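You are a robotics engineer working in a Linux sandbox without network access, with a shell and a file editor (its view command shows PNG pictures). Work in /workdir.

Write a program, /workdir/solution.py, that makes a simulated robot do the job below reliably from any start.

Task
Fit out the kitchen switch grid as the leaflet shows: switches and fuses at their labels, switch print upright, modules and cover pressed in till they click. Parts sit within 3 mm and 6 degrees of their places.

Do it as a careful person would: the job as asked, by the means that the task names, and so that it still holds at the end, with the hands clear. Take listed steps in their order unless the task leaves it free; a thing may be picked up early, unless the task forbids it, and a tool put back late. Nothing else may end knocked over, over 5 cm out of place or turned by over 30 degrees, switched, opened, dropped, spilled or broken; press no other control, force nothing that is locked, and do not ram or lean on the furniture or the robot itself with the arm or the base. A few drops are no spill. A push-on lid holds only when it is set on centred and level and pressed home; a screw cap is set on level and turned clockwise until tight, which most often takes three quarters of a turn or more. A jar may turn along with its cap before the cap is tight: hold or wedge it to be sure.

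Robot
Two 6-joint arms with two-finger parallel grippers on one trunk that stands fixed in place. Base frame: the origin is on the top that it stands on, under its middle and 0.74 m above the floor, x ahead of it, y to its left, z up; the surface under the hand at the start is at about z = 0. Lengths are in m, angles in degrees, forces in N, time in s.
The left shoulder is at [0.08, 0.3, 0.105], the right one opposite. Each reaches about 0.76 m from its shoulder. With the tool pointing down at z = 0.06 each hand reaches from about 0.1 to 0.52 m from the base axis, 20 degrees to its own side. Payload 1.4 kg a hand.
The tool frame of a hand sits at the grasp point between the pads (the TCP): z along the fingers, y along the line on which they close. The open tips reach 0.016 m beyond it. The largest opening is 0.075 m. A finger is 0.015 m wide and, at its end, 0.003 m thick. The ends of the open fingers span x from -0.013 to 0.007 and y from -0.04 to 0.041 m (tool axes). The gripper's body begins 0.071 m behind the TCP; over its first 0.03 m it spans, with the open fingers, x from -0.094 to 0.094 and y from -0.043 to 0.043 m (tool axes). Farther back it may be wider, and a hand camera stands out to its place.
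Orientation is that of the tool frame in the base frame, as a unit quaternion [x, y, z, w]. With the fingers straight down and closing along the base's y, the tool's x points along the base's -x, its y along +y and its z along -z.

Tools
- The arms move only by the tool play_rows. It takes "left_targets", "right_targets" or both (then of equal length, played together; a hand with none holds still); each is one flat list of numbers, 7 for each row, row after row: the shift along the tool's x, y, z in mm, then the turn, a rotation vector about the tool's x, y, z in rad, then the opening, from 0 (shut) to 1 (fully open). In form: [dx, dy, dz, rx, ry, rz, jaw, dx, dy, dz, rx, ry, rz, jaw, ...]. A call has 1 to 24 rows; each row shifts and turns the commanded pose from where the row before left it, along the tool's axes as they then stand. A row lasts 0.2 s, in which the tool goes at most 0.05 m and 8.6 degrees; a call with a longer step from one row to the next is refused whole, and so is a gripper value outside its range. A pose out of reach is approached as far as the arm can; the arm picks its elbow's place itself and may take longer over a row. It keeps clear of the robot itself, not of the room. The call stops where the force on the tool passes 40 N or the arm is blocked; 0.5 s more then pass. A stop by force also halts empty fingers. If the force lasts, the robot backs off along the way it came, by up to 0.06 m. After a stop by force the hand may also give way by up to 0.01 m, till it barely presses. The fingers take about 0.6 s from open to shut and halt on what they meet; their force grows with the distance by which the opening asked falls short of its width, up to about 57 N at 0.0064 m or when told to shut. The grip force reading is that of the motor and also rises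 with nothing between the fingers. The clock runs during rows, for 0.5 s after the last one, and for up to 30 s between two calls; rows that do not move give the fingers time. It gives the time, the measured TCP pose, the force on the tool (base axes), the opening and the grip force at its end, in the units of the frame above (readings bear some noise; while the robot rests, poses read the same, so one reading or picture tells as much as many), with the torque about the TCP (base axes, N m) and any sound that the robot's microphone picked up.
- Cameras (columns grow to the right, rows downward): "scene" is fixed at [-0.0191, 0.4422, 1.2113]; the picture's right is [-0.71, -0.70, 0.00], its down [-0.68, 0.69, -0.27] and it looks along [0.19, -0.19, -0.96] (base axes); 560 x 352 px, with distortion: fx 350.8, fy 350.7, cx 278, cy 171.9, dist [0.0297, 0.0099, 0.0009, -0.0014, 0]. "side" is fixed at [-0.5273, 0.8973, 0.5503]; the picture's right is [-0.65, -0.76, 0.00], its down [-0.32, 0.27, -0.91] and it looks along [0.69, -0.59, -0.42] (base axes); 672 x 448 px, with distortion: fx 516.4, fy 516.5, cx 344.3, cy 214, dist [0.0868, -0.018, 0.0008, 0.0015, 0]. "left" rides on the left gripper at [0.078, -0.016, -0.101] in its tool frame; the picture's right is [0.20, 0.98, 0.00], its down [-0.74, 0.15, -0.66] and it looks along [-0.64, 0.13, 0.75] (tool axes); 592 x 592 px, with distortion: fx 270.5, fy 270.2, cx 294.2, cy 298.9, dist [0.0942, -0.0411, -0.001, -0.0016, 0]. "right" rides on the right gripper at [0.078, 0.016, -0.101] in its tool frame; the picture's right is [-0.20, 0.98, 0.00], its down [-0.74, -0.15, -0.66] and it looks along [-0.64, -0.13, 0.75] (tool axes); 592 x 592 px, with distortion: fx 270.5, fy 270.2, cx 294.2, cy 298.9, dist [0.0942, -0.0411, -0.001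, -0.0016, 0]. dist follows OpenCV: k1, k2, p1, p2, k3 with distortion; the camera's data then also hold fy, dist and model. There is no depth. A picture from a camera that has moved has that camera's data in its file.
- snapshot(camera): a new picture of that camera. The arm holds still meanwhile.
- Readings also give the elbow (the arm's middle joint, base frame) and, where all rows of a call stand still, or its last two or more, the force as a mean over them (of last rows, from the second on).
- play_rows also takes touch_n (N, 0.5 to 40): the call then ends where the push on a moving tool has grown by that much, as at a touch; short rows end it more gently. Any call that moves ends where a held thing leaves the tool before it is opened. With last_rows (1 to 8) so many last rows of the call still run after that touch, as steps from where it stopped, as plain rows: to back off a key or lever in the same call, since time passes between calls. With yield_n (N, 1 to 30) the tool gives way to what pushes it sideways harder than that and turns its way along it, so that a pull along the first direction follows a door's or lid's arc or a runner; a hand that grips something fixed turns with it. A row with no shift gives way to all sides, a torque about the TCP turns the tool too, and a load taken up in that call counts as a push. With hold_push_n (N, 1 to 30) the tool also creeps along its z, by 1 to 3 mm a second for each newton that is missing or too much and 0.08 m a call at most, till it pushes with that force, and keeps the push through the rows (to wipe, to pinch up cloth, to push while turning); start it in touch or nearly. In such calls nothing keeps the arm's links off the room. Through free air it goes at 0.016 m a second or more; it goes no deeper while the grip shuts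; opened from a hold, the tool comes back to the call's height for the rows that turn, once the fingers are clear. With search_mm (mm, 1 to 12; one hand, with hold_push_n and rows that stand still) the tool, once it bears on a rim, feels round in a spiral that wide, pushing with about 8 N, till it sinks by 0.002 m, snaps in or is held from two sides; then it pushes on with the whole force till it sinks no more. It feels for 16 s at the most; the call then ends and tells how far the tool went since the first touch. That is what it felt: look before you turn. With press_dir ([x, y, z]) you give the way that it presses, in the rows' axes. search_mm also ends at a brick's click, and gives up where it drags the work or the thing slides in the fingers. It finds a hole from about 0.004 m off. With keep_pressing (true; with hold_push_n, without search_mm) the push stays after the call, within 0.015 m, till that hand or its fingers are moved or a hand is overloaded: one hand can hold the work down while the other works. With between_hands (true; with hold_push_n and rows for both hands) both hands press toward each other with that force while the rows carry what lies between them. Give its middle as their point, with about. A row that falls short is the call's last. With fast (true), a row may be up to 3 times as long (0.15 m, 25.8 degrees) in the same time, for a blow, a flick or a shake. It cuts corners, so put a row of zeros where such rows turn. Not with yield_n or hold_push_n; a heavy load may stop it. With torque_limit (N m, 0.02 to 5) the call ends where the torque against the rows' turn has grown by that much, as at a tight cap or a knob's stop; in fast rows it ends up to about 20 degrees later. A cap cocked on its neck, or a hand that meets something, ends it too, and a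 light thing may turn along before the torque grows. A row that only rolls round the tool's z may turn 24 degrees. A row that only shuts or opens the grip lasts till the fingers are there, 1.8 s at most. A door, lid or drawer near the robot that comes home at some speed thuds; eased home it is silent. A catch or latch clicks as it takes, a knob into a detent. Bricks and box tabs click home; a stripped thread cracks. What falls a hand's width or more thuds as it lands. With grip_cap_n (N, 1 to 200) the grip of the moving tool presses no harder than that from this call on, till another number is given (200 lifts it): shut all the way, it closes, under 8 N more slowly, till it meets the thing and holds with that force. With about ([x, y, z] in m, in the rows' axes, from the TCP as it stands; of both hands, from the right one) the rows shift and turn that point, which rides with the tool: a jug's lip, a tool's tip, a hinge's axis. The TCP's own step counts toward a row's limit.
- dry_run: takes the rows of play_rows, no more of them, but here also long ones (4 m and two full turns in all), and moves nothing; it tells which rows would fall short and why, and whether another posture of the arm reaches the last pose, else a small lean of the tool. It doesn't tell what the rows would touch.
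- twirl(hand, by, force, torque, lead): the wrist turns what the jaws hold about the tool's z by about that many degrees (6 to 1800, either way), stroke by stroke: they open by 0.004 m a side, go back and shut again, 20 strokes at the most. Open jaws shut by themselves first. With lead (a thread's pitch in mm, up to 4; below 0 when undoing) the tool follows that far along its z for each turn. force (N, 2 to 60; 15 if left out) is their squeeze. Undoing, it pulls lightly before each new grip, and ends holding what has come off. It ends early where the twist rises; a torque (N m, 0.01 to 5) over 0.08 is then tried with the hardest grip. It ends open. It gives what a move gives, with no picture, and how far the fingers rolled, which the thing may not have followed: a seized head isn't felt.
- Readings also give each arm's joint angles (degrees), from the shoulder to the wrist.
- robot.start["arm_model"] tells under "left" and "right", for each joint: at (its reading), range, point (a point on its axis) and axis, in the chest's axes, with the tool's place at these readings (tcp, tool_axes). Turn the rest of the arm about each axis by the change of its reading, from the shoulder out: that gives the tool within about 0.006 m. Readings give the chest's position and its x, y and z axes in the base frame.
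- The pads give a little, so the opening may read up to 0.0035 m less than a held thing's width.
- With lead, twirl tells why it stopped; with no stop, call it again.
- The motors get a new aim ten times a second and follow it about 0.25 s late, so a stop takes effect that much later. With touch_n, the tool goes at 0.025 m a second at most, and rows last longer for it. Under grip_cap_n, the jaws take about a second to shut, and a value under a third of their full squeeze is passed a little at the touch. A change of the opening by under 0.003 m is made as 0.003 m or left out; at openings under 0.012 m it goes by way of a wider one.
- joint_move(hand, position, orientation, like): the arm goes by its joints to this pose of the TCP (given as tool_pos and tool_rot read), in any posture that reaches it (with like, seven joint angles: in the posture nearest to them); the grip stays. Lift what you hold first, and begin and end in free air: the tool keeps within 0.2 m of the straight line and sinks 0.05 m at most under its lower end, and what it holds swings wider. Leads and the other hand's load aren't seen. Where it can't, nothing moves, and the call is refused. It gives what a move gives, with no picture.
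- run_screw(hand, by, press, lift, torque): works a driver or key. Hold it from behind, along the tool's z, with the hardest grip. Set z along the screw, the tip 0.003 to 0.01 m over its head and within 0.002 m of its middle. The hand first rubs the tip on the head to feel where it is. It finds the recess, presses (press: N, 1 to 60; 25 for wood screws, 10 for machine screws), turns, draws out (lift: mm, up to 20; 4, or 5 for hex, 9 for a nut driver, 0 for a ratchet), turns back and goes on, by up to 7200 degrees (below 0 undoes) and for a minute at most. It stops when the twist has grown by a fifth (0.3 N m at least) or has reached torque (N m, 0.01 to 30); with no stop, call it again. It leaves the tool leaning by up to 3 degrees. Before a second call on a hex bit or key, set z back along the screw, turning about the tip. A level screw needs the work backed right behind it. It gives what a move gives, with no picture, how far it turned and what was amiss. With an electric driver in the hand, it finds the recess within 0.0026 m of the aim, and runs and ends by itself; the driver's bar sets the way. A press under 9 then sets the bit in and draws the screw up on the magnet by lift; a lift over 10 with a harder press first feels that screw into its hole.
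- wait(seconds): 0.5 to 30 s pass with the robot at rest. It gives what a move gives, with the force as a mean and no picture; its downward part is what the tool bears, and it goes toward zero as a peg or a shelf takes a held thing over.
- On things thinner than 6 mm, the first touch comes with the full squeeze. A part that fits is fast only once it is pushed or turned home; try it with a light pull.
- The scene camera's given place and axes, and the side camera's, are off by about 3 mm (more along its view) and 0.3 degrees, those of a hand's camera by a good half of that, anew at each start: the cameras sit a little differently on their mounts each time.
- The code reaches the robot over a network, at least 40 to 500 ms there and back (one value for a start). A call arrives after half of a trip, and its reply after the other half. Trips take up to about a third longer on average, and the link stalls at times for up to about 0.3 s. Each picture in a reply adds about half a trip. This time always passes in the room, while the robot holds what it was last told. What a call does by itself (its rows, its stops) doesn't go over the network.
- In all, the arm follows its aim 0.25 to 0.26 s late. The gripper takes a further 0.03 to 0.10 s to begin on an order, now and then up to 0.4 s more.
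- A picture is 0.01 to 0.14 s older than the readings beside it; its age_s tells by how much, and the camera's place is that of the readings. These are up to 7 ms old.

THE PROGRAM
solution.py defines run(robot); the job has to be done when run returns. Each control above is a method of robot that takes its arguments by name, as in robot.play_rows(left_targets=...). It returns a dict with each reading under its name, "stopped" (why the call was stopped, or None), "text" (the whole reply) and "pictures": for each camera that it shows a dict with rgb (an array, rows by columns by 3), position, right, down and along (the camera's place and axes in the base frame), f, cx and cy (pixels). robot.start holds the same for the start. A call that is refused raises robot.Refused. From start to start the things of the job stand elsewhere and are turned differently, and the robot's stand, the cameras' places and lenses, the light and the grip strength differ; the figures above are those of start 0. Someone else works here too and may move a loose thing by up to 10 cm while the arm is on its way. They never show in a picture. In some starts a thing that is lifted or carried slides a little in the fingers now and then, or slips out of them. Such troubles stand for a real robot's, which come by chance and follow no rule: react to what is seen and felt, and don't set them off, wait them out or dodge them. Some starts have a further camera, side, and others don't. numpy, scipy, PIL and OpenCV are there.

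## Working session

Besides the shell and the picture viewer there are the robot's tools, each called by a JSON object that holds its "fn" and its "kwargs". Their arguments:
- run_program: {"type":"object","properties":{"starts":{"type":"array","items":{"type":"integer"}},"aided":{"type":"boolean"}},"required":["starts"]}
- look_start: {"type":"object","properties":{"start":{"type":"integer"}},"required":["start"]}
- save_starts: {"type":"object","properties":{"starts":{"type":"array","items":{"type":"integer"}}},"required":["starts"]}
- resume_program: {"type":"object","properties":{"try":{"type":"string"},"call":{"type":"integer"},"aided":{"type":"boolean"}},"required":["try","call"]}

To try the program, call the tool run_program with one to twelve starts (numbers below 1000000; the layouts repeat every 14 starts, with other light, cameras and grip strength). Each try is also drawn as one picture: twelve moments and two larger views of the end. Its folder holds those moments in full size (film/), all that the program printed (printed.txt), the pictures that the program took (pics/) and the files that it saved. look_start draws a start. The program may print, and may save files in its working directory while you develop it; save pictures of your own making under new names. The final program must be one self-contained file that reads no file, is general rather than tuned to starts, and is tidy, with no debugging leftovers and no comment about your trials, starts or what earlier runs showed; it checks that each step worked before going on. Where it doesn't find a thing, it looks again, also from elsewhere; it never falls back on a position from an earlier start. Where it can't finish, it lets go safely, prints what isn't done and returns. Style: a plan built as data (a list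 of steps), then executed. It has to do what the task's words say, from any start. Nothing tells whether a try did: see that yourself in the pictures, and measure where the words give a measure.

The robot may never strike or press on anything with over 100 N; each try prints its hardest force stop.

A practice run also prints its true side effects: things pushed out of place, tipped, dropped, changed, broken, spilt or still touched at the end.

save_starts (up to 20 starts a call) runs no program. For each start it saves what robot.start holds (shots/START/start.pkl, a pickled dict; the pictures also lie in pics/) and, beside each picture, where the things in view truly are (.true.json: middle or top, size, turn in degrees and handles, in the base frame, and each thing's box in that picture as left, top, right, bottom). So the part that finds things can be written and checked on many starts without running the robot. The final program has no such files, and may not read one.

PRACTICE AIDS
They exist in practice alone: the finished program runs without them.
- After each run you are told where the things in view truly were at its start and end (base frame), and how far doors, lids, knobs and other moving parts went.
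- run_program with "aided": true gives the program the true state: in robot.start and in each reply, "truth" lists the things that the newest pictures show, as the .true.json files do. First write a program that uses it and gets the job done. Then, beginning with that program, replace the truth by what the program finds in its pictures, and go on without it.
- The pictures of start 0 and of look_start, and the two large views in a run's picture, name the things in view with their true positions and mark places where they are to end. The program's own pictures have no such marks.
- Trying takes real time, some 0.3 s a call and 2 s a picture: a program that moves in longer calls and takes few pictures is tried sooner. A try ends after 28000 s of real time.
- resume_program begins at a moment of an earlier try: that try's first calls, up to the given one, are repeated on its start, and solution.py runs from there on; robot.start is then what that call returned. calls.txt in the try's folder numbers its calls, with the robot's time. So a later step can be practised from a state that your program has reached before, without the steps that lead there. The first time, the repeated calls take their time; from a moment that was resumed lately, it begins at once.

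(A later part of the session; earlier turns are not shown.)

```bash
cd /workdir; cat parts/65*.py
```

```text
# ---------------------------------------------------------------- finding the loose things

ON_BENCH = spread(3, 3, 1.2, 0.15, 0.15, 6)
CELL = 0.004                                    # of the map of the bench
WORKING_AREA = 0.57                             # to either side of the grid
SQUARELY, ASKEW = spread(1.5, 1.5, 1, 0.3, 0.3, 4), spread(3, 3, 2, 12, 12, 6)

Sighting = namedtuple("Sighting", "view W place sure")


def print_contrast(view, T):
    """How strongly a line of print shows on the raised half of the rocker of a switch at T."""
    lines = rocker(np.linspace(-6, 6, 25), (1, 1.5, 5, 6, 7, 8, 11.5, 12))
    light = view.tones_at(move(T, lines))[:, 0].reshape(8, -1)
    ink = light[2:6] - light[[0, 1, 6, 7]].mean(0)
    return abs(ink.mean()) + ink.std()


def as_printed(view, form, T):
    """Of a standing switch's two poses that look alike but for the print, the one that the print tells."""
    if form is SWITCH and stands(view.T @ T):
        return max((T, T @ FLIP), key=lambda T: print_contrast(view, T))
    return T


def darker_half(tones):
    """The typical tone of a surface, without its print and glints."""
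    return np.median(tones[np.argsort(tones[:, 0])[:len(tones) // 2 + 1]], 0)


def shade(view, shape, T):
    """Black, grey or white: how the lit side of the shape at T compares with the wood round it."""
    inside, around = view.outline(shape, T, -1) > 0, view.image[view.outline(shape, T, 14) > view.outline(shape, T, 2)]
    wood = np.r_[view.tones(around)[view.likeness(around, "wood") > 0.3, 0], 0]
    contrast = np.percentile(view.tones(view.image[inside])[:, 0], 80) - np.percentile(wood, 70)
    return "black" if contrast < -0.42 else "grey" if contrast < 0.17 else "white"


def genuine(view, thing, T):
    """Whether what was fitted at T has the thing's own marks: its colour, and a pocket or print on its top."""
    form = thing.form
    face, covered = move(T, form.face), view.outline(form.shape, T, -1) > 0
    seen = view.sees(face)
    if seen.mean() < 0.6 or not covered.any():
        return False
    outline = view.stands_out(form.shape, T, hue(thing))
    if form is CARRIER:
        redness = darker_half(view.tones(view.image[covered]))[1]
        return thing.colour == ("red" if redness > 0.4 else "brown" if redness > 0.03 else "black")
    if not stands(view.T @ T):
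        return outline > 0.55 and (hue(thing) != "plain" or shade(view, form.shape, T) == thing.colour)
    brightness = darker_half(view.tones_at(face[seen]))[0]
    pocket, rim = (np.median(view.tones_at(move(T, points))[:, 0]) for points in (POCKET, HOLDER.face))
    hollow = pocket - rim < -0.55
    if form is SWITCH:
        ink = print_contrast(view, T)
        dark = hue(thing) != "plain" or (ink - brightness > 0.95) == (thing.colour == "black")
        return outline > 0.5 and not hollow and ink > 0.14 and dark
    if form is HOLDER:
        return outline > 0.1 and hollow and brightness > -0.4
    return outline > 0.35 and (brightness < -0.25) == (thing.colour == "black")


def merit(view, thing, fit):
    """How well its edges and its outline alone back that a thing is there: it is sure from 1 on."""
    return (fit.score + 0.3 * view.stands_out(thing.form.shape, fit.T, hue(thing))) / 0.55


def squared(form, W):
    """The pose nearest to W in which the thing can rest on a level surface."""
    swings = [swing(W[:3, :3] @ R[2, :3], UP) for R in [np.eye(4), *form.tumbles]]
    return about(move(W, form.shape.middle), max(swings, key=np.trace)) @ W


def depth_doubt(T, sigma):
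    """The covariance of a pose T in a camera's frame whose distance alone is in doubt."""
    ray = np.r_[inv(T)[:3, 3] / np.linalg.norm(T[:3, 3]), 0, 0, 0] * sigma
    return np.outer(ray, ray)


def fits_from(view, form, guesses, depth=0):
    """The fits from these rough poses, the best first; depth is the doubt about their distance."""
    starts = [as_printed(view, form, inv(view.T) @ W) for W in guesses]
    doubts = [level(ON_BENCH + spread(0, 0, 2, 1, 1, 0), view.T @ T) + depth_doubt(T, depth) for T in starts]
    return sorted((view.refine(form.shape, T, T, doubt) for T, doubt in zip(starts, doubts)), key=lambda fit: -fit.score)


def any_way_up(view, thing, place):
    """Fits of the thing at a place, however it may have come to lie, the best first."""
    shape = thing.form.shape
    rests = [shift(z=height * MM) @ resting(shape, R) for height in (0, TRAY) for R in [np.eye(4), *thing.form.tumbles]]
    return fits_from(view, thing.form, [find.W for find in match(view, thing, place, rests, 3) if find.colour > 0.1], 0.008)


def sighting(view, thing, fit, sure):
    """The sighting that a fit makes, if that is the thing."""
    T = as_printed(view, thing.form, fit.T)
    if genuine(view, thing, T):
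        W = squared(thing.form, view.T @ T)
        log('  sighted', view.n, thing.name, move(W, thing.form.shape.middle) / MM, round(np.arccos(W[2, 2].clip(-1, 1)) / DEG), fit.score, sure)
        yield Sighting(view, W, move(W, thing.form.shape.middle), sure)


def tilt(form, W):
    """By how much the thing at W is off the nearest of the ways to rest on a level surface."""
    return apart(W, squared(form, W))[1]


def in_both(first, second, form, W, doubt):
    """Follows a pose from one view into another and back. Gives the second fit, with the mean of both scores."""
    shape = form.shape
    close = carried(level(spread(1.5, 1.5, 1, 0.3, 0.3, 1), W), shift(*shape.middle))
    wide = carried(level(doubt, W), shift(*shape.middle)) + depth_doubt(inv(first.T) @ W, 0.012)
    fit = second.track(shape, inv(second.T) @ W, wide)
    back = first.track(shape, inv(first.T) @ second.T @ fit.T, close, tries=100)
    return fit._replace(score=(fit.score + back.score) / 2)


class Finder(Bench):
    """Keeps the views that the hands have had of the bench, and finds things in them."""

    def __init__(self, robot):
        super().__init__(robot)
        self.views = []
        self.upset = False      # whether things may have fallen over
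        self.losses = {}        # where each kind of thing has left a hand
        self.leads = defaultdict(list)    # where it was found or put since one was last taken up
        self.misses = Counter()
        self.xs, self.ys = (c + np.arange(-round(h / CELL), round(h / CELL) + 1) * CELL
                            for c, h in zip(BENCH.mean(0), np.ptp(BENCH, axis=0) / 2))
        self.clutter = np.full((len(self.ys), len(self.xs)), np.nan)

    def look(self, arm, place, spin=0):
        view = super().look(arm, place, spin)
        if view is not None:
            view.arm, view.place, view.spin, view.spent, view.sightings = arm, place, spin, [], {}
            self.survey(view, again=bool(self.views) and self.views[-1].place is place)
            self.views.append(view)
        return view

    def inspect(self, place, spin=0):
        """A view of the place from the arm that suits it best."""
        arm = min(self.arms, key=lambda arm: self.viewpoint(arm, place)[0] + 2 * (not arm.busy) + 2 * (not arm.calibrated))
        if self.viewpoint(arm, place)[1] is None:
            return None
        self.calibrate(arm)
        return self.look(arm, place, spin) or self.look(arm, place)

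    def survey(self, view, again):
        """Notes in the map where this view shows anything but bare wood, and the last too if it is of the same place."""
        flat, seen = view.plan(np.r_[BENCH.mean(0), 0], np.ptp(BENCH, axis=0) / 2, CELL)
        foreign = (view.likeness(flat, "wood") < 0.02) | (np.linalg.norm(edge_field(flat, 1), axis=2) > 0.9)
        seen = cv2.erode(np.uint8(seen & self.cells(view.place, 0.17)), np.ones((5, 5))) > 0
        self.clutter[seen] = np.fmin(foreign[seen], self.clutter[seen] if again else 1)

    def cells(self, place, size):
        """The cells of the map within a square round the place."""
        return np.outer(np.abs(self.ys - place[1]) < size, np.abs(self.xs - place[0]) < size)

    def bare(self, place, size):
        """Whether only wood has been seen round the place; None while some of it has not been seen."""
        cells = self.cells(place, size)
        if cv2.blur(np.nan_to_num(self.clutter) * cells, (9, 9)).max() > 0.25:
            return False
        return None if np.isnan(self.clutter[cells]).mean() > 0.15 else True

    def crowding(self, points):
        """How many of the points may be in touch with something that stands on the bench."""
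        x, y, z = points.T
        taken = self.clutter[np.searchsorted(self.ys[:-1], y), np.searchsorted(self.xs[:-1], x)]
        return np.nan_to_num(taken, nan=0.2) @ np.clip((0.048 - z) / 0.01, 0, 1)

    def on_grid(self, place):
        return (np.abs(move(inv(self.grid), place)[:2]) < (0.1, 0.07)).all()

    def on_bench(self, place):
        """Whether the place is in the working area round the grid, and neither on the grid nor on the robot."""
        feet = any((np.abs(place - arm.links.base - (-0.01, 0, 0))[:2] < (0.042, 0.1)).all() for arm in self.arms)
        return (abs(place[1] - self.grid[1, 3]) < WORKING_AREA and np.linalg.norm(place[:2]) > 0.05
                and not feet and not self.on_grid(place))

    def hints(self, view, thing, near=None):
        """Places where the thing's colour shows: the clearest first, or those near a point."""
        found = [(score, place) for score, place in spots(view, thing) if self.on_bench(place)]
        if near is None:
            return [place for _, place in found]
        found = [(distance_across(place, near) - 0.1 * score, place) for score, place in found]
        return [place for distance, place in sorted(found, key=lambda spot: spot[0]) if distance < 0.25]

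    def upright_guesses(self, view, thing):
        """For each place that may hold such a thing upright, the rough poses that it may have there."""
        rests, eye = [shift(z=height * MM) for height in thing.form.supports], view.T[:3, 3]
        if thing.rating:
            for score, P in prints(view, thing.rating, np.r_[view.place[:2], 0.034], 0.25):
                if score > 0.67 and not self.on_grid(P[:3, 3]):
                    along = [(eye[2] - rest[2, 3] - CAP * MM) / (eye[2] - P[2, 3]) for rest in rests]
                    yield [pose(P[:3, :3], (eye + (P[:3, 3] - eye) * s) * (1, 1, 0)) @ rest for s, rest in zip(along, rests)]
        else:
            for place in self.hints(view, thing, view.place)[:10]:
                yield [find.W for find in match(view, thing, place, rests, 3) if find.colour > 0.15]

    def standing(self, view, thing):
        for guesses in self.upright_guesses(view, thing):
            for fit in fits_from(view, thing.form, guesses)[:1]:
                if fit.score > min(thing.form.sure, 0.36):
                    yield from sighting(view, thing, fit, fit.score > thing.form.sure)

    def fallen(self, view, thing):
        for place in self.hints(view, thing, view.place)[:5]:
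            for fit in any_way_up(view, thing, place)[:1]:
                if merit(view, thing, fit) > 0.85:
                    yield from sighting(view, thing, fit, merit(view, thing, fit) > 1)

    def sightings(self, thing):
        """Those of such things that may still be there: upright ones first, and new and central ones."""
        for method, views in ((self.standing, self.views), (self.fallen, self.views[-3:] if self.upset else [])):
            for view in views[::-1]:
                key = thing.name, method.__name__
                if key not in view.sightings:
                    view.T = view.arm.tool(view.q) @ view.arm.camera
                    view.sightings[key] = sorted(method(view, thing), key=lambda each: distance_across(each.place, view.place))
                    view.fields.clear()
                for each in view.sightings[key]:
                    if all(distance_across(each.place, place) > 0.02 for place in view.spent):
                        yield each

    def forget(self, place):
        for view in self.views:
            view.spent.append(place)

    def scene_hints(self, thing):
        for arm in self.arms:
            if arm.busy and self.upset:
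                self.park(arm)
        yield from self.hints(self.scene(), thing)[:4 + 2 * self.misses[thing.name]]

    def places_to_look(self, thing):
        """Where it was lost, what the fixed camera hints at and the whole bench; doubtful sightings in between."""
        sweep = [np.array([x, self.grid[1, 3] + y, 0.02]) for y in (-0.18, 0.18, -0.36, 0.36, 0, -0.52, 0.52)
                 for x in (0.14, 0.38)]
        sweep.sort(key=lambda place: max([0] + [k for k, view in enumerate(self.views)
                                                if distance_across(view.place, place) < 0.1]))
        places, visited = itertools.chain(self.losses.get(thing.name, ()), self.scene_hints(thing), sweep), []
        while True:
            options = itertools.chain((each.place for each in self.sightings(thing)), places)
            visited.append(next((place for place in options
                                 if all(distance_across(place, other) > 0.03 for other in visited)), None))
            if visited[-1] is None:
                return
            yield visited[-1]

    def second_look(self, thing, sighted):
        """Checks a sighting from another side, which also tells how high it lies, which way up and whether askew."""
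        form, first, poses = thing.form, sighted.view, [sighted.W]
        for fit in any_way_up(first, thing, sighted.place) if self.upset else ():
            W = squared(form, first.T @ as_printed(first, form, fit.T))
            if len(poses) < 6 and all(apart(W, other)[1] > 10 * DEG for other in poses + [poses[0] @ FLIP] * stands(poses[0])):
                poses.append(W)
        for spin in (80, -80, 40, -40):
            view = self.look(first.arm, first.place, first.spin + spin)
            if view is None:
                continue
            fit = max((in_both(first, view, form, W, SQUARELY) for W in poses),
                      key=lambda fit: fit.score + 0.05 * stands(view.T @ fit.T))
            found = squared(form, view.T @ fit.T)
            drop = min((support * MM - form.shape.lowest(found) for support in (*form.supports, TRAY)), key=abs)
            log('  second', view.n, fit.score, form.shape.lowest(found) / MM, untwist(inv(sighted.W) @ found) / U, found[:3, 2])
            found = shift(z=drop * (abs(drop) < 0.004)) @ found
            for W in (found, *poses[:3]) if self.upset else ():
                askew = in_both(first, view, form, W, ASKEW)
                if askew.score > fit.score + 0.07 and tilt(form, view.T @ askew.T) > 4 * DEG:
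                    fit, found = askew, view.T @ askew.T
                    log('  askew', askew.score, tilt(form, found) / DEG)
            if (fit.score > 0.28 if stands(found) else merit(view, thing, fit) > 0.95) and (
                    not self.upset or genuine(view, thing, fit.T)):
                return found
        return None

    def confirm(self, thing, sighted):
        """The pose of a thing that was sighted in the middle of the newest view; None if it does not hold."""
        if self.upset or thing.form is CARRIER:
            return self.second_look(thing, sighted)
        return self.measure(sighted.view.arm, sighted.view, thing.form.shape, sighted.W, ON_BENCH, good=0.2)

    def find(self, thing):
        """The thing's pose in a new view from close by. Where taking it has failed twice, others are sought first."""
        places, leads = self.places_to_look(thing), self.leads[thing.name]
        spin = (0, 40, -40, 80, -80)[self.misses[thing.name] % 5]
        refuted = [leads.pop()] if len(leads) > 1 and distance_across(*leads[-2:]) < 0.02 else []
        fresh = self.inspect(leads[-1], spin) if leads and not refuted else None
        for _ in range(45):
            best = next((each for each in self.sightings(thing)
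                         if each.sure and all(distance_across(each.place, place) > 0.02 for place in refuted)), None)
            if best is None:
                place = next(places, None)
                if place is None:
                    break
                fresh = self.inspect(place, spin)
            elif best.view is fresh and distance_across(best.place, fresh.place) < 0.04:
                W = self.confirm(thing, best)
                if W is not None:
                    leads.append(move(W, thing.form.shape.middle))
                    return W
                refuted.append(best.place)
            else:
                self.forget(best.place)
                fresh = self.inspect(best.place, spin)
        self.misses[thing.name] += 1
        raise Trouble(f"the {thing.name} is not to be seen")
```

```bash
cd /workdir; cat parts/70*.py
```

```text
# ---------------------------------------------------------------- handling the things

Take = namedtuple("Take", "cost arm grip")
GRASPED = spread(1.5, 0.5, 1.5, 0.6, 0.4, 0.6)  # of a thing just taken, about the fingertips
SLID = spread(4, 0.5, 4, 0.7, 3, 0.7)           # and of one that has moved between them, for each turn tried
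AT_TIPS = shift(z=TIP)
APPROACH = 0.032
GAPE = 0.009                                    # by which the open jaws are wider than the thing
FINGER_CORNERS = np.vstack(draw_fingers(MM).corners[:4])
FINGER_SLOPES = np.array([(-6.4 - 0.83 * back, side * y, 15.3 - back) for back in (20, 30, 42, 56, 73)
                          for side in (-1, 1) for y in (1, 8)]) * MM
U = (MM, MM, MM, DEG, DEG, DEG)


def eased(form, goal, grip):
    """Where to let go of a thing that is to rest at the goal: tipped so that the tool need lean less."""
    back = -(goal @ grip.pose)[:3, 2]
    lean = np.arccos(np.clip(back[2], -1, 1))
    tip = np.clip(lean - 32 * DEG, 0, (30 if abs(goal[2, 0]) > 0.7 else form.sway) * DEG)
    W = about(goal[:3, 3], twist(untwist(swing(back, UP)) * tip / max(lean, DEG))) @ goal
    return shift(z=-form.shape.lowest(W)) @ W


class Load:
    """A thing in a hand. held is its pose in the tool's frame, stop where to set it down unless it may go onward."""

    def __init__(self, thing, arm, held, origin, stop):
        self.thing, self.shape, self.arm, self.held = thing, thing.form.shape, arm, held
        self.origin, self.stop, self.onward = origin, stop, stop is None
        self.width, self.setbacks = arm.opening, 0
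        self.view = self.mask = None

    def where(self):
        return self.arm.tool() @ self.held

    def grip(self):
        return Grip(inv(self.held), self.width, 0, 0)

    def lost(self):
        return self.arm.opening < self.width / 2

    def gauge(self, doubt, turns=(0,)):
        """Measures how it sits in the hand, trying it turned so far between the fingers, and keeps the picture."""
        arm, view = self.arm, self.arm.snap()
        starts = [inv(arm.camera) @ about((0, 0, TIP), turn(y=angle * DEG)) @ self.held for angle in turns]
        fit = max((view.track(self.shape, T, doubt) for T in starts), key=lambda fit: fit.evidence)
        log('gauge', round(fit.score, 2), untwist(inv(AT_TIPS) @ arm.camera @ fit.T @ inv(self.held) @ AT_TIPS) / U, arm.opening)
        self.held, self.view = arm.camera @ fit.T, view
        self.mask = view.outline(self.shape, fit.T, 1) > view.outline(draw_fingers(arm.opening), inv(arm.camera), 3)
        arm.outline = np.vstack([FINGERTIPS, move(self.held, self.shape.hull)])

    def gauge_anew(self):
        self.gauge(carried(SLID, inv(self.held) @ AT_TIPS), range(-36, 37, 6))

    def check(self):
        """Makes sure that it still sits as it did. Gives the view, with the load as a blocker."""
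        if self.lost():
            raise Trouble(f"the {self.thing.name} has slipped out")
        view = self.arm.snap()
        drift = view.drift(self.view, self.mask)
        log('drift', drift)
        if drift > 1.3:
            raise Trouble(f"the {self.thing.name} has slid in the fingers")
        view.blockers += self.shape.placed(inv(self.arm.camera) @ self.held)
        return view


class Handler(Finder):
    """Gets things into a hand, upright and within reach of their seats in the grid."""

    def __init__(self, robot):
        super().__init__(robot)
        self.load = None
        self.fumbles = []   # poses of the tool in which taking something up or setting it down has failed

    def strain(self, arm, thing, W, grip):
        """How awkward it is for the arm to come down on the thing at W with this grip."""
        T, shape = W @ grip.pose, thing.form.shape
        if T[2, 2] > -0.6 or abs(T[2, 1]) > 0.5:
            return NEVER
        fingers, slopes = (move(T, points + np.sign(points) * (0, grip.width / 2 + 0.005, 0))
                           for points in (FINGER_CORNERS, FINGER_SLOPES))
        q = arm.solve(T)
        if (not self.allows(arm, q) or not self.allows(arm, arm.solve(shift(z=0.045) @ T))
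                or self.room(fingers, -3 * MM).min() < 1.5 * MM):
            return NEVER
        slopes = slopes[np.linalg.norm((slopes - move(W, shape.middle))[:, :2], axis=1) > shape.radius + 0.005]
        reach = distance_across(T[:3, 3], arm.links.base)
        fumbled = sum(np.less(apart(T, other), (0.015, 12 * DEG)).all() for other in self.fumbles)
        return (8 * (1 + T[2, 2]) + 10 * max(reach - 0.35, 0) + 10 * max(abs(q[5]) - 105 * DEG, 0)
                + 150 * max(0.02 - self.clearance(arm, q), 0) + 3 * fumbled
                + 1.5 * self.crowding(np.vstack([move(T, GRIPPER_BODY), slopes])))

    def feasible(self, take, W):
        """Asks the robot about a grip that brings the gripper near its body."""
        arm, T = take.arm, W @ take.grip.pose
        if self.clearance(arm, arm.solve(T)) > 0.03:
            return True
        arm.jaw = (take.grip.width + GAPE) / WIDEST
        stops = [arm.solve(shift(x, y, z) @ T) for z in (APPROACH, -0.003) for x, y, _ in ring(0.004, 0.004, 0)]
        return all(q is not None for q in stops) and arm.accepts(self.route(arm, stops[0]), stops)

    def takes(self, thing, W, grips):
        """The ways to take up the thing at W, the best first."""
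        takes = [Take(self.strain(arm, thing, W, grip) + 0.5 * (not arm.busy) + 2 * (not arm.calibrated)
                      + 3 * (grip.askew > 0) + grip.askew / 20, arm, grip)
                 for arm in self.arms for grip in grips if stands(W) or not grip.askew]
        return sorted((take for take in takes if take.cost < NEVER), key=lambda take: take.cost)

    def direct(self, thing, W, seats):
        """The ways to take the thing at W straight to one of its seats, the best first."""
        takes = self.takes(thing, W, [grip for grip in thing.form.grips if grip.cost < NEVER and stands(W)])
        takes = [Take(cost + grip.cost + 2 * min(self.strain(arm, thing, self.grid @ seat, grip) for seat in seats), arm, grip)
                 for cost, arm, grip in takes]
        return sorted((take for take in takes if take.cost < 12), key=lambda take: take.cost)

    def onward_cost(self, thing, W, seats):
        """Of taking the thing at W to a seat or, if it lies, of standing it up on the spot."""
        if stands(W):
            return min([NEVER] + [take.cost for take in self.direct(thing, W, seats)])
        upright = about(W[:3, 3], swing(W[:3, 2], UP)) @ W
        return 10 + min([NEVER] + [cost + self.strain(arm, thing, eased(thing.form, upright, grip), grip)
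                                   for cost, arm, grip in self.takes(thing, W, thing.form.grips)])

    def free_places(self, arm, seat, size):
        """Places on the bench that are not known to be taken, those handiest for this arm and for the seat first."""
        places = lattice(np.arange(0.16, 0.53 - size, 0.02), np.arange(-0.7, 0.7, 0.02))
        strain = {each: np.abs(np.linalg.norm(places - each.links.base, axis=1) - 0.28) for each in self.arms}
        fitters = [each for each in self.arms
                   if each is self.main or distance_across((self.grid @ seat)[:3, 3], each.links.base) < 0.41]
        costs = (strain[arm] + 2 * np.min([strain[each] for each in fitters], 0)
                 + 0.1 * np.linalg.norm(places - self.grid[:3, 3], axis=1))
        chosen = []
        for place in places[np.argsort(costs)]:
            if (self.on_bench(place) and (np.abs(move(inv(self.grid), place)[:2]) > np.add((0.125, 0.095), size)).any()
                    and all(distance_across(place, other) > 0.07 for other in chosen) and self.bare(place, size) is not False):
                chosen.append(place)
                yield place

    def best_stopover(self, thing, W, takes, seats, size):
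        """The take and the pose in which to set the thing down that cost least, with the way onward."""
        form, options = thing.form, []
        rests = [resting(form.shape, R) for R in [np.eye(4), *(() if stands(W) else form.tumbles[:4])]]
        for place in itertools.islice(self.free_places(takes[0].arm, seats[0], size), 6):
            unseen = 0 if self.bare(place, size) else NEVER if self.load else 0.5
            for yaw, rest in itertools.product(np.arange(8) * np.pi / 4, rests):
                goal = shift(*place) @ turn(z=yaw) @ rest
                options.append(min(((unseen + take.cost + self.strain(take.arm, thing, eased(form, goal, take.grip), take.grip),
                                     take, goal) for take in takes), key=lambda option: option[0]))
        best = NEVER, None, None
        for cost, take, goal in sorted(options, key=lambda option: option[0]):
            if cost + 10 * (not stands(goal)) < best[0]:
                best = min(best, (cost + self.onward_cost(thing, goal, seats), take, goal), key=lambda option: option[0])
        log('relay', best[0], best[1] and (best[1].arm.hand, best[1].grip.lean, best[1].grip.width, best[2][:3, 3], best[2][:3, 2]))
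        return best[1:]

    def stopover(self, thing, W, takes, seats):
        """With which of these takes to move the thing at W, and where to let go, so that it can go on to its seat."""
        size = max(0.04, 0.9 * thing.form.shape.radius)
        for _ in range(5 if takes else 0):
            take, goal = self.best_stopover(thing, W, takes, seats, size)
            if take is None:
                break
            place = move(goal, thing.form.shape.middle)
            if not self.load:
                self.inspect(place)
            if self.bare(place, size) is not False:
                return take, eased(thing.form, goal, take.grip)
        raise Trouble(f"there is no way to bring the {thing.name} within reach")

    def pick(self, thing, W, take, stop=None):
        """Takes the thing up from where it rests."""
        (_, arm, grip), shape, above = take, thing.form.shape, shift(z=APPROACH)
        perched = tilt(thing.form, W) > 3 * DEG
        self.calibrate(arm)
        arm.jaw = (grip.width + GAPE) / WIDEST
        self.travel(arm, arm.solve(above @ W @ grip.pose))
        for _ in range(3):
            W = self.measure(arm, arm.snap(), shape, W, level(ON_BENCH + perched * spread(0, 0, 1, 3, 3, 0), W), good=0.25)
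            if W is None:
                raise Trouble(f"the {thing.name} is no longer where it was")
            distance, angle = apart(arm.tool(), above @ W @ grip.pose)
            log('pick', distance, angle / DEG)
            if distance < 0.008 and angle < 6 * DEG:
                break
            arm.glide(above @ W @ grip.pose)
        arm.glide(shift(z=0.02) @ W @ grip.pose)
        arm.glide(shift(z=0.002) @ W @ grip.pose)
        arm.settle(W @ grip.pose, (0, 0, TIP), 1.2 * MM)
        off = untwist(inv(arm.tool() @ AT_TIPS) @ W @ grip.pose @ AT_TIPS) * (1, 0, 1, 0, 1, 0)
        self.forget(move(W, shape.middle))
        arm.set_jaws(0)
        arm.take_stock()
        log('opening', arm.opening, arm.force, off / U)
        width = arm.opening + 1.3 * MM
        if not (20 * MM < width if grip.askew else abs(width - grip.width) < 2.8 * MM):
            raise Trouble(f"the jaws did not close on the {thing.name}")
        self.clutter[self.cells(W[:3, 3], shape.radius + 0.02)] = np.nan
        self.load = load = Load(thing, arm, AT_TIPS @ twist(off) @ inv(grip.pose @ AT_TIPS), W, stop)
        turned = spread(4, 4, 0, 0, 0, 0.6 * grip.askew) * (grip.askew > 0)
        load.gauge(carried(GRASPED, inv(load.held) @ AT_TIPS) + turned)
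        arm.glide(above @ arm.tool())
        if perched:
            load.gauge_anew()

    def let_go(self, arm, wider=GAPE):
        """Opens the hand and lifts it clear; where the robot will not go straight up, it finds its own way."""
        self.load, arm.outline, opening = None, FINGERTIPS, arm.opening + wider
        for _ in range(2):
            with suppress(Trouble):
                arm.set_jaws(opening)
                arm.take_stock()
                return arm.glide(shift(z=APPROACH) @ arm.tool())
        arm.goal = self.raised(arm, arm.parked)
        arm.anchor()
        arm.take_stock()

    def push(self, arm, first, last):
        """Ramps a downward force on the fingertips up or down."""
        forces = np.linspace(first, last, int(abs(last - first) / (1.5 if last > first else 8)) + 2)[1:]
        tips = move(arm.tool(), (0, 0, TIP))
        arm.follow([arm.goal] * len(forces), [arm.links.torques(arm.goal, tips, -force * UP) for force in forces])

    def set_down(self, goal):
        load, arm = self.load, self.load.arm
        home = goal @ inv(load.held)
        self.fumbles.append(home)
        self.travel(arm, arm.solve(shift(z=0.015) @ home))
        load.check()
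        arm.settle(shift(z=0.005) @ home, load.held[:3, 3], 3 * MM)
        arm.follow(arm.line(shift(z=-0.003) @ home, 0.002))
        self.push(arm, 0, 2)
        log('set down', untwist(inv(goal) @ load.where()) / U, arm.force)
        arm.follow([arm.q] * 2)
        self.fumbles.pop()
        self.leads[load.thing.name] = [move(goal, load.shape.middle)]
        self.let_go(arm)

    def take_up(self, thing, seats):
        """Finds the thing and picks it up: for one of its seats if that can be done, else for a stopover."""
        W = self.find(thing)
        take, stop = next((take for take in self.direct(thing, W, seats) if self.feasible(take, W)), None), None
        log(thing.name, W[:3, 3], yaw_of(W) / DEG, take and (take.arm.hand, take.cost, take.grip.lean), W[:3, 2])
        if take is None:
            takes = (take for take in self.takes(thing, W, thing.form.grips)[:40] if self.feasible(take, W))
            take, stop = self.stopover(thing, W, list(itertools.islice(takes, 8 if stands(W) else 24)), seats)
        self.fumbles.append(W @ take.grip.pose)
        self.pick(thing, W, take, stop)
        self.fumbles.pop()
        self.leads[thing.name].clear()

    def fetch(self, thing, seats):
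        """Gets the thing into a hand that can take it to one of its seats, and gives that seat."""
        for _ in range(6):
            if self.load is None:
                self.take_up(thing, seats)
            load = self.load
            strain, k = min((self.strain(load.arm, thing, self.grid @ seat, load.grip()), k) for k, seat in enumerate(seats))
            if load.onward and strain < NEVER:
                return seats[k]
            if load.stop is None and thing.form is CARRIER:
                load.stop = self.stopover(thing, load.origin, [Take(0, load.arm, load.grip())], seats)[1]
            self.set_down(load.origin if load.stop is None else load.stop)
        raise Trouble(f"the {thing.name} does not come within reach")

    def recover(self):
        """After a trouble: measures anew how a load sits, or notes where it was lost, and brings empty hands clear."""
        self.upset, load = True, self.load
        if load:
            load.setbacks += 1
            load.onward &= load.setbacks < 2
            lost_at = load.where()[:3, 3] * (1, 1, 0)
            with suppress(Trouble):
                if not load.lost():
                    self.travel(load.arm, load.arm.solve(shift(z=0.05) @ load.origin @ inv(load.held)))
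                    load.gauge_anew()
            if load.lost():
                self.losses[load.thing.name] = [lost_at, load.origin[:3, 3]]
                self.load = load = None
        for arm in self.arms:
            if arm.busy and self.main and not (load and load.arm is arm):
                self.let_go(arm)
```

```bash
cd /workdir; cat parts/80*.py; cat src/harness.py
```

```text
# ---------------------------------------------------------------- the job

HOVER = 0.026                                   # of a plate over the grid, with the fingers just clear of the carriers
HOPS = [(0, 0), (1.1, 0), (-1.1, 0), (0, 0.9), (0, -0.9)]   # mm off a slot, try after try
FIRM, LIGHT = 55, 12                            # the most force, in N, for what clicks home and for what does not
TRIES = 8

Step = namedtuple("Step", "words action arguments", defaults=((),))
Laid = namedtuple("Laid", "arm q clicks")       # the hand that let go of a thing, its readings then, and the clicks before


class Job(Handler):
    def __init__(self, robot):
        super().__init__(robot)
        self.laid, self.done = None, []

    def press(self, arm, most):
        """Presses harder and harder until something clicks, and eases off."""
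        force, clicks = 0, arm.clicks
        with suppress(Trouble):
            while arm.clicks == clicks and force < most:
                step = 10 if not force else 5 if arm.force[2] < 30 else 2.5
                self.push(arm, force, force + step)
                force += step
                log('    press', force, arm.tool()[:3, 3] / MM, arm.force, arm.clicks - clicks)
            self.push(arm, force, 0)

    def align(self, seat, height, within):
        """Brings the load so high over its seat, by sight. Gives the seat's pose as the arm sees it."""
        load, arm = self.load, self.load.arm
        for _ in range(6):
            grid = self.measure(arm, load.check(), self.assembly)
            if grid is None:
                raise Trouble("the grid does not show clearly")
            miss = untwist(inv(shift(z=height) @ grid @ seat) @ load.where())
            log('miss', miss / U)
            if np.abs(miss[:2]).max() < within and abs(miss[2]) < 3 * MM and np.abs(miss[3:]).max() < DEG:
                break
            goal = shift(z=height) @ grid @ seat @ inv(load.held)
            if miss[2] > 0.008:
                arm.glide(shift(z=0.003) @ goal)
            arm.settle(goal, load.held[:3, 3], 0.7 * within)
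        return grid @ seat

    def lower(self, W, height):
        """Lowers the load to so high over its seat at W. Gives the height that it has got to."""
        load, arm = self.load, self.load.arm
        arm.follow(arm.line(shift(z=height) @ W @ inv(load.held), 0.0025))
        log('   ', untwist(inv(W) @ load.where()) / U, arm.force, arm.clicks)
        return (inv(W) @ load.where())[2, 3]

    def insert(self, seat):
        """Pushes the load into its slot: a module till it clicks, a carrier till it is down."""
        load, arm, depth = self.load, self.load.arm, BODY * MM
        snaps = load.thing.form is not CARRIER
        self.travel(arm, arm.solve(shift(z=depth + 0.02) @ self.grid @ seat @ inv(load.held)))
        for x, y in HOPS:
            W, clicks = self.align(seat @ shift(x * MM, y * MM), depth + 0.003, 0.6 * MM), arm.clicks
            with suppress(Trouble):
                if self.lower(W, 0.009) < 0.014:
                    self.lower(W, 0)
                    if arm.clicks == clicks:
                        self.press(arm, FIRM if snaps else 10)
            log('   ', untwist(inv(W) @ load.where()) / U, arm.force, arm.clicks - clicks)
            if load.lost() or (arm.clicks > clicks if snaps else (inv(W) @ load.where())[2, 3] < 0.004):
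                return self.release(GAPE, clicks)
            arm.glide(shift(z=depth + 0.005) @ W @ inv(load.held))
        raise Trouble(f"the {load.thing.name} does not go in")

    def release(self, wider, clicks):
        arm = self.load.arm
        self.laid = Laid(arm, arm.q, clicks)
        self.let_go(arm, wider)

    def seat_offset(self, thing, seat, doubt):
        """Looks at what was laid in the grid. Gives its seat's pose as the arm sees it, and how far off that it lies."""
        arm, shape = self.laid.arm, thing.form.shape
        for spin in (None, 0, 45, -45):
            view = arm.snap() if spin is None else self.look(arm, (self.grid @ seat)[:3, 3], spin)
            if view is None:
                continue
            fingers = view.blockers
            view.blockers = fingers + shape.placed(inv(view.T) @ self.grid @ seat)
            grid = self.measure(arm, view, self.assembly, good=0.25)
            if grid is not None:
                view.blockers = fingers + self.assembly.placed(inv(view.T) @ grid @ shift(z=-MM))
                T = inv(view.T) @ grid @ seat
                fit = view.track(shape, T @ shift(z=0.002), doubt)
                log('lies', round(fit.score, 2), untwist(inv(T) @ fit.T) / U)
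                if fit.score > GOOD_FIT and (inv(T) @ fit.T)[2, 3] > -0.005:
                    return grid @ seat, inv(T) @ fit.T
        self.laid = None
        raise Trouble(f"the {thing.name} does not show in its place")

    def press_on(self, point, most, drag=None):
        """Presses on a point of what was laid in the grid with the shut fingers, after dragging it along."""
        arm = self.laid.arm
        home = pose(arm.tool(self.laid.q)[:3, :3], point) @ inv(AT_TIPS)
        arm.set_jaws(0)
        self.travel(arm, arm.solve(shift(z=0.025) @ home))
        arm.settle(shift(z=0.02) @ home, (0, 0, TIP), 1.5 * MM)
        arm.follow(arm.line(home, 0.004))
        log('touch', untwist(inv(home) @ arm.tool()) / U, arm.force, drag)
        for reach in () if drag is None else (1.5, 3):
            arm.follow(arm.line(shift(*drag[:2] * reach, -0.004) @ home, 0.001))
        self.press(arm, most)
        arm.glide(shift(z=0.045) @ home)

    def clicked(self):
        return self.laid.arm.clicks > self.laid.clicks

    def fitted(self, thing, seat, weight=1.0):
        self.laid, self.assembly = None, self.assembly.plus(thing.form.shape, seat, weight)

    def fit_part(self, thing, seats):
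        """A module is home when it has clicked, a carrier when it is seen to be down."""
        form = thing.form
        if not self.laid:
            self.insert(self.fetch(thing, seats))
        for slack in (0.003, 0.006, 0.006):
            if self.clicked():
                return self.fitted(thing, seats[0])
            W, off = self.seat_offset(thing, seats[0], spread(0.4, 0.4, 4, 1, 1, 0.7))
            if form is CARRIER and off[2, 3] < slack:
                return self.fitted(thing, seats[0])
            self.press_on(move(W, (0, 0, form.shape.top + off[2, 3])), LIGHT if form is CARRIER else FIRM)
        raise Trouble(f"the {thing.name} does not go home")

    def fit_plate(self, thing, seat):
        """Lets a plate sink over the modules from as low as the fingers can hold it, nudges it on if it hangs, and
        presses it: the frame till it lies flat, the cover till it clicks."""
        form, pressed = thing.form, False
        if not self.laid:
            hover = self.fetch(thing, either_way(shift(z=HOVER)))
            arm = self.load.arm
            self.travel(arm, arm.solve(shift(z=0.015) @ self.grid @ hover @ inv(self.load.held)))
            self.align(hover, 0, 0.5 * MM)
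            self.release(0.006, arm.clicks)
        for x in (0, 0, 0.04, -0.04, 0, 0.07, -0.07, 0):
            W, off = self.seat_offset(thing, seat, spread(2, 2, 5, 4, 3, 1))
            point = (x, 0, form.shape.top)
            hangs = move(off, form.face)[:, 2].max() > point[2] + 0.005
            if self.clicked() if form is COVER else pressed and not hangs:
                return self.fitted(thing, seat, 0.3)
            if hangs:
                self.press_on(move(W @ off, point), LIGHT, move(W, point) - move(W @ off, point))
            else:
                self.press_on(move(W @ off, point), FIRM if form is COVER else LIGHT)
            pressed = not hangs
        raise Trouble(f"the {thing.name} does not go home")

    def work_off(self, stage):
        """Does the steps of one stage, and tells whether all are done. A step that runs into trouble is taken up
        again: at once while its part is in a hand or in the grid, else after the others."""
        queue, tries = [step for step in stage if step.words not in self.done], Counter()
        while queue and tries[queue[0].words] < TRIES:
            step = queue[0]
            tries[step.words] += 1
            log.step(self, step)
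            try:
                step.action(self, *step.arguments)
                self.done.append(queue.pop(0).words)
            except (Trouble, self.robot.Refused) as trouble:
                log('TROUBLE', trouble)
                print(f"Could not yet {step.words}: {trouble}")
                self.recover()
                if not (self.load or self.laid):
                    queue.append(queue.pop(0))
        return not queue

    def finish(self):
        """Puts back what is still held, and parks the arms."""
        if self.load:
            with suppress(Trouble):
                self.set_down(self.load.origin)
        if self.load:
            self.let_go(self.load.arm)
        for arm in self.arms:
            if arm.busy and self.main:
                with suppress(Trouble):
                    self.park(arm)


# ---------------------------------------------------------------- the plan, stage by stage as in the leaflet

SWITCHES = [("oven", "red"), ("hob", "black"), ("hood", "grey"),
            ("microwave", "yellow"), ("fridge", "green"), ("washer", "blue")]
FUSES = [("13 A", "brown"), ("3 A", "red"), ("3 A", "red"), ("13 A", "brown"), ("5 A", "black"), ("13 A", "brown")]


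def slot(column, row, height):
    return shift((column - 2.5) * PITCH * MM, row * ROW * MM, height * MM)


def either_way(seat):
    return [seat, seat @ FLIP]


def switch_step(column):
    name, colour = SWITCHES[column]
    thing = Thing(f"{name} switch", SWITCH, colour)
    return Step(f"fit the {thing.name}", Job.fit_part, (thing, [slot(column, 1, -BODY)]))


def module_step(column):
    thing = Thing("fuse module", HOLDER, "white")
    return Step(f"fit the {SWITCHES[column][0]}'s {thing.name}", Job.fit_part, (thing, either_way(slot(column, -1, -BODY))))


def fuse_step(column):
    rating, colour = FUSES[column]
    thing = Thing(f"{rating} fuse carrier", CARRIER, colour, rating)
    return Step(f"fit the {SWITCHES[column][0]}'s {thing.name}", Job.fit_part,
                (thing, either_way(slot(column, -1, HEAD - BODY - STEM))))


PLAN = [
    [Step("find the grid", Job.find_grid)],
    [switch_step(column) for column in (0, 1, 2)],
    [switch_step(column) for column in (3, 4, 5)],
    [module_step(column) for column in range(6)],
    [fuse_step(column) for column in (0, 1, 2)],
    [fuse_step(column) for column in (3, 4, 5)],
    [Step("lay the locking frame on", Job.fit_plate, (Thing("locking frame", FRAME, "black"), shift(z=3 * MM)))],
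    [Step("press the cover on", Job.fit_plate, (Thing("cover", COVER, "white"), shift(z=7 * MM)))],
]


def run(robot):
    job = Job(robot)
    try:
        for stage in PLAN:
            if not job.work_off(stage):
                break
    finally:
        job.finish()
    left = [step.words for stage in PLAN for step in stage if step.words not in job.done]
    print("Not done: " + "; ".join(left) if left else "The grid is fitted out.")


def log(*a):
    pass


log.step = log
"""Development wrapper: logs, overlays, checkpoints."""
import sys,pickle,json,time,traceback,io,os,numpy as np,cv2
import sol
from sol import *
np.set_printoptions(precision=2,suppress=True,linewidth=200)
CFG=json.load(open('/workdir/cfg.json'))
class Rec:
    def __init__(s,robot): s._r=robot; s.start=robot.start; s.Refused=robot.Refused; s.calls=[]; s.n=0; s.t=0; s.truth=None
    def __getattr__(s,name):
        def f(**k):
            s.n+=1
            try: r=getattr(s._r,name)(**k)
            except s._r.Refused as e: s.calls.append((name,k,('refused',str(e)))); log('REFUSED',name,e); raise
            s.t=r.get('t',s.t); s.truth=r.get('truth',s.truth)
            c=dict(r); c['pictures']={a:{x:y for x,y in p.items() if x!='rgb'} for a,p in r.get('pictures',{}).items()}
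            s.calls.append((name,k,c))
            if r.get('stopped'): log('STOPPED',r['stopped'])
            return r
        return f
REC=None; OUT=open('log.txt','w'); TRACKS=[]
def log(*a):
    print(f'[{REC.n if REC else 0}]',*[round(float(x),4) if isinstance(x,(float,np.floating)) else x for x in a],file=OUT,flush=True)
sol.log=log
_init=View.__init__
def init(s,*a,**k): _init(s,*a,**k); s.n=REC.n if REC else 0
View.__init__=init
_track=View.track
def track(s,shape,T,cov,*a,**k):
    f=_track(s,shape,T,cov,*a,**k); i=s.shown(shape,f.T)
    TRACKS.append(dict(n=s.n,T0=T,cov=cov,T=f.T,info=f.info,score=f.score,uv=s.pixels(move(f.T,shape.points[i])).astype(np.float32),npts=len(shape.points),q=getattr(s,'q',None),cam=s.T)); return f
View.track=track
_measure=Bench.measure
def measure(s,arm,view,shape,W=None,*a,**k):
    W0=s.grid if W is None else W; r=_measure(s,arm,view,shape,W,*a,**k); t=TRACKS[-1]; t.update(hand=arm.hand,grid=W is None,ok=r is not None,mount=arm.camera)
    log('  measure','grid' if W is None else 'part',view.n,round(t['score'],2),untwist(inv(t['T0'])@t['T'])/(MM,MM,MM,DEG,DEG,DEG),'' if r is None or W is None else ('at',r[:3,3]*1000,round(yaw_of(r)/DEG,1)))
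    return r
Bench.measure=measure
class P(pickle.Pickler):
    def persistent_id(s,o):
        if o is REC: return 'robot'
        for n in ('SWITCH','HOLDER','CARRIER','FRAME','COVER','GRID'):
            if o is getattr(sol,n): return n
class U(pickle.Unpickler):
    def persistent_load(s,i): return REC if i=='robot' else getattr(sol,i)
def gs(s): return {k:({} if k=='fields' else v) for k,v in s.__dict__.items() if k!='image'}
View.__getstate__=gs
T0=time.time(); STATE=dict(picks=0,armed=None)
def step(job,st):
    k=[x.words for stage in PLAN for x in stage].index(st.words)
    if CFG.get('ck',1): P(open(f'ck{k:02d}_{REC.n}.pkl','wb')).dump((job,k,REC.n))
    if job.grid is not None: log('errors',*[a.errors/np.r_[[DEG]*12,sol.U,sol.U] for a in job.arms if a.calibrated],'grid',job.grid[:3,3]*1000,round(yaw_of(job.grid)/DEG,1))
    log('=== step',k,'t',REC.t,'real',round(time.time()-T0),st.words)
    STATE['k']=k
    if k>=CFG.get('until',99): raise KeyboardInterrupt
log.step=step
_pick=Handler.pick
def pick(job,thing,W,take,stop=None):
    """Practice only: lets chosen parts fall after the lift, to exercise the recovery."""
    _pick(job,thing,W,take,stop); k=STATE['k']
    if k in CFG.get('drop',()) and k not in STATE.setdefault('dropped',set()):
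        STATE['dropped'].add(k); arm=take.arm; rng=np.random.default_rng(int(W[0,3]*1e5)%1000+k)
        arm.follow(job.lifted(arm,arm.goal)[1:] or [arm.goal]); arm.take_stock()
        if k<19:
            with suppress(Trouble): arm.glide(arm.tool()@AT_TIPS@turn(*rng.normal(0,1,3)*(7*DEG,16*DEG,0))@inv(AT_TIPS))
        arm.set_jaws(0.06); REC.wait(seconds=0.5); arm.set_jaws(0); log('PRACTICE DROP',k); raise Trouble('dropped for practice')
Handler.pick=pick
def run(robot):
    global REC
    REC=Rec(robot)
    if CFG.get('resume'):
        job,first,REC.n=U(open(CFG['resume'],'rb')).load(); Job.__init__=lambda s,r: s.__dict__.update(job.__dict__)
    try:
        if CFG.get('script'):
            exec(open(CFG['script']).read(),dict(globals(),job=sol.Job(REC),robot=REC)); return
        if CFG.get('steps'):
            names=[x.words for stage in PLAN for x in stage]; sol.PLAN=[[x for x in stage if names.index(x.words) in CFG['steps']] for stage in PLAN]
        sol.run(REC)
    except KeyboardInterrupt: pass
    except Exception: log(traceback.format_exc()); print(traceback.format_exc()[-600:])
    finally:
        log('end t',REC.t,'real',round(time.time()-T0),'cpu',round(time.process_time()))
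        pickle.dump(dict(n0=REC.n-len(REC.calls),calls=REC.calls,tracks=TRACKS,start={k:v for k,v in robot.start.items()}),open('log.pkl','wb'))
```

```bash
cd /workdir; cat w/t67.py; cat w/s.sh; ls runs | tail -5; cat w/lib.py
```

```text
from fset import *
import re,time
def cls(W):
    u=W[2,:3]; a=np.abs(u).argmax(); return ['side','end','up' if u[2]>0 else 'over'][a]
def pairs():
    for r,st in ((23,20),(23,26)):
        job=job_of(r,st); steps=[(int(m[1]),int(m[2])) for m in (re.match(r'\[(\d+)\] === step (\d+)',l) for l in open(f'/workdir/runs/{r:03d}_start{st}/log.txt')) if m]
        for v in job.views: v.T=v.arm.tool(v.q)@v.arm.camera
        for a,b in zip(job.views,job.views[1:]):
            if a.place is b.place and a.spin!=b.spin and a.n>17:
                k=[k for n,k in steps if n<a.n][-1]
                if 0<k<19: yield job,r,st,k,a.place,a,b,''
    for st in (5,8):
        job,data=t55.load(st)
        for k,place,n,views,truth in data:
            for v in views: v.T=v.arm.tool(v.q)@v.arm.camera
            for t in truth:
                kk=t55.KIND.get(t['name'].split()[0]); p=np.array(t['centre'])
                if kk and (t['tilt']>3 or kk==k) and all(v.sees(move(inv(v.T),move(shift(*p),ring(.02,.02,0)))).all() for v in views[:2]) and distance_across(p,place)<.1 and len(views)>1:
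                    yield job,21,st,kk,p,views[0],views[1],f"TRUE {t['tilt']} low {t['foot_top_z'][0]}"
if __name__=='__main__':
  part=int(sys.argv[1])
  for i,(job,r,st,k,p,a,b,note) in enumerate(pairs()):
    if i%2!=part: continue
    th=thing(k); form=th.form; t0=time.time(); F=any_way_up(a,th,p); P=[]
    for f in F:
        W=squared(form,a.T@f.T)
        if all(apart(W,X)[1]>15*DEG for X in P) and len(P)<6: P.append(W)
    if not P: print(i,r,st,th.name,a.n,'none'); continue
    G=[in_both(a,b,form,W,spread(1.5,1.5,1,.3,.3,4)) for W in P]; g=max(G,key=lambda g:g.score); W=b.T@g.T
    A=[in_both(a,b,form,X,spread(3,3,2,12,12,6)) for X in (W,P[0])]; A=max(A,key=lambda g:g.score); WA=b.T@A.T
    print(i,r,st,th.name[:7],a.n,' '.join(f'{cls(b.T@x.T)} {x.score:.2f}' for x in G[:4]),'=>',cls(W),f'low {form.shape.lowest(W)/MM:.0f} merit {merit(b,th,g):.2f} gen {genuine(b,th,as_printed(b,form,g.T))} | askew {A.score-g.score:+.2f} {apart(WA,squared(form,WA))[1]/DEG:.0f}d {cls(WA)}',note,f'{time.time()-t0:.0f}s',flush=True)
#!/bin/bash
# summary of a run's tries
for d in /workdir/runs/$(printf %03d $1)_start${2:-*}; do echo "== $(basename $d): $(grep -E '=== step' $d/log.txt | awk '{printf "%s@%s ", $4, $1}' | tr -d '[]')"; grep -E "TROUBLE|STOPPED|REFUSED|Error|end t|relay" $d/log.txt | cut -c1-130 | head -${3:-14}; done
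021_start8
022_start20
022_start26
023_start20
023_start26
import sys,pickle,glob,json; sys.path.insert(0,'/workdir/src')
from sol import *
import sol
np.set_printoptions(precision=2,suppress=True,linewidth=200)
U=(MM,MM,MM,DEG,DEG,DEG)
class Run:
    def __init__(s,n,st='*'):
        s.dir=glob.glob(f'/workdir/runs/{n:03d}_start{st}')[0]; s.L=L=pickle.load(open(s.dir+'/log.pkl','rb')); s.n0=L.get('n0',0)
        s.F=dict(zip([i for i,c in enumerate(L['calls'],s.n0+1) if c[0]=='snapshot'][::-1],sorted([f for f in glob.glob(s.dir+'/pics/*.png') if '/000_' not in f],key=lambda f:int(f.split('/')[-1].split('_')[0]))[::-1]))
    def call(s,n): return s.L['calls'][n-1-s.n0]
    def tracks(s,n): return [t for t in s.L['tracks'] if t['n']==n]
    def view(s,n,T=None):
        c=s.call(n); cam=c[1]['camera']; p=dict(c[2]['pictures'][cam]); p['rgb']=cv2.imread(s.F[n])[...,::-1].copy()
        tr=s.tracks(n); v=View(p,T if T is not None else tr[-1]['cam'] if tr else None); v.n=n; v.hand=cam
        if cam!='scene':
            v.mount=[t['mount'] for t in s.L['tracks'] if t.get('hand')==cam][-1]
            v.opening=next(s.call(k)[2][cam+'_opening'] for k in range(n,0,-1) if cam+'_opening' in s.call(k)[2])
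            v.blockers=draw_fingers(v.opening).placed(inv(v.mount))
        return v
def overlay(v,items,half=45,sc=5,at=None):
    """items: (shape,T); crop about the first item"""
    c=v.pixels(move(items[0][1],items[0][0].middle)[None])[0] if at is None else np.array(at)
    M=np.array([[sc,0,-(c[0]-half)*sc],[0,sc,-(c[1]-half)*sc]],float)
    im=cv2.warpAffine((255*(v.rgb[...,::-1]/255)**.8).astype(np.uint8),M,(int(2*half*sc),)*2,flags=cv2.INTER_CUBIC)
    for (sh,T),col in zip(items,[(0,255,0),(255,0,255),(255,255,0)]*9):
        for u in v.pixels(move(T,sh.points[v.shown(sh,T)]))@M[:,:2].T+M[:,2]: cv2.circle(im,tuple(int(round(a)) for a in u),1,col,-1)
    im=im[::-1,::-1].copy(); cv2.putText(im,str(v.n),(3,16),0,.6,(0,255,255),1); return im
def sheet(ims,cols,f='/workdir/w/a.png'):
    ims=ims+[ims[0]*0]*(-len(ims)%cols); cv2.imwrite(f,np.vstack([np.hstack(ims[k:k+cols]) for k in range(0,len(ims),cols)]))
import os
sol.Fit.__new__.__defaults__=(0,)
def load_ck(run,st,k):
    f=glob.glob(f'/workdir/runs/{run:03d}_start{st}/ck{k:02d}_*.pkl')[0]
    class Un(pickle.Unpickler):
        def persistent_load(s,i): return None if i=='robot' else getattr(sol,i)
    return Un(open(f,'rb')).load()[0]
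def load_pk(f):
    class Un(pickle.Unpickler):
        def persistent_load(s,i): return None if i=='robot' else getattr(sol,i)
    return Un(open(f,'rb')).load()

STEPS=[x for stage in PLAN for x in stage]
def thing(k): return STEPS[k].arguments[0]
middle=lambda s:s.middle; radius=lambda s:s.radius; lowest=lambda s,W:s.lowest(W)
```

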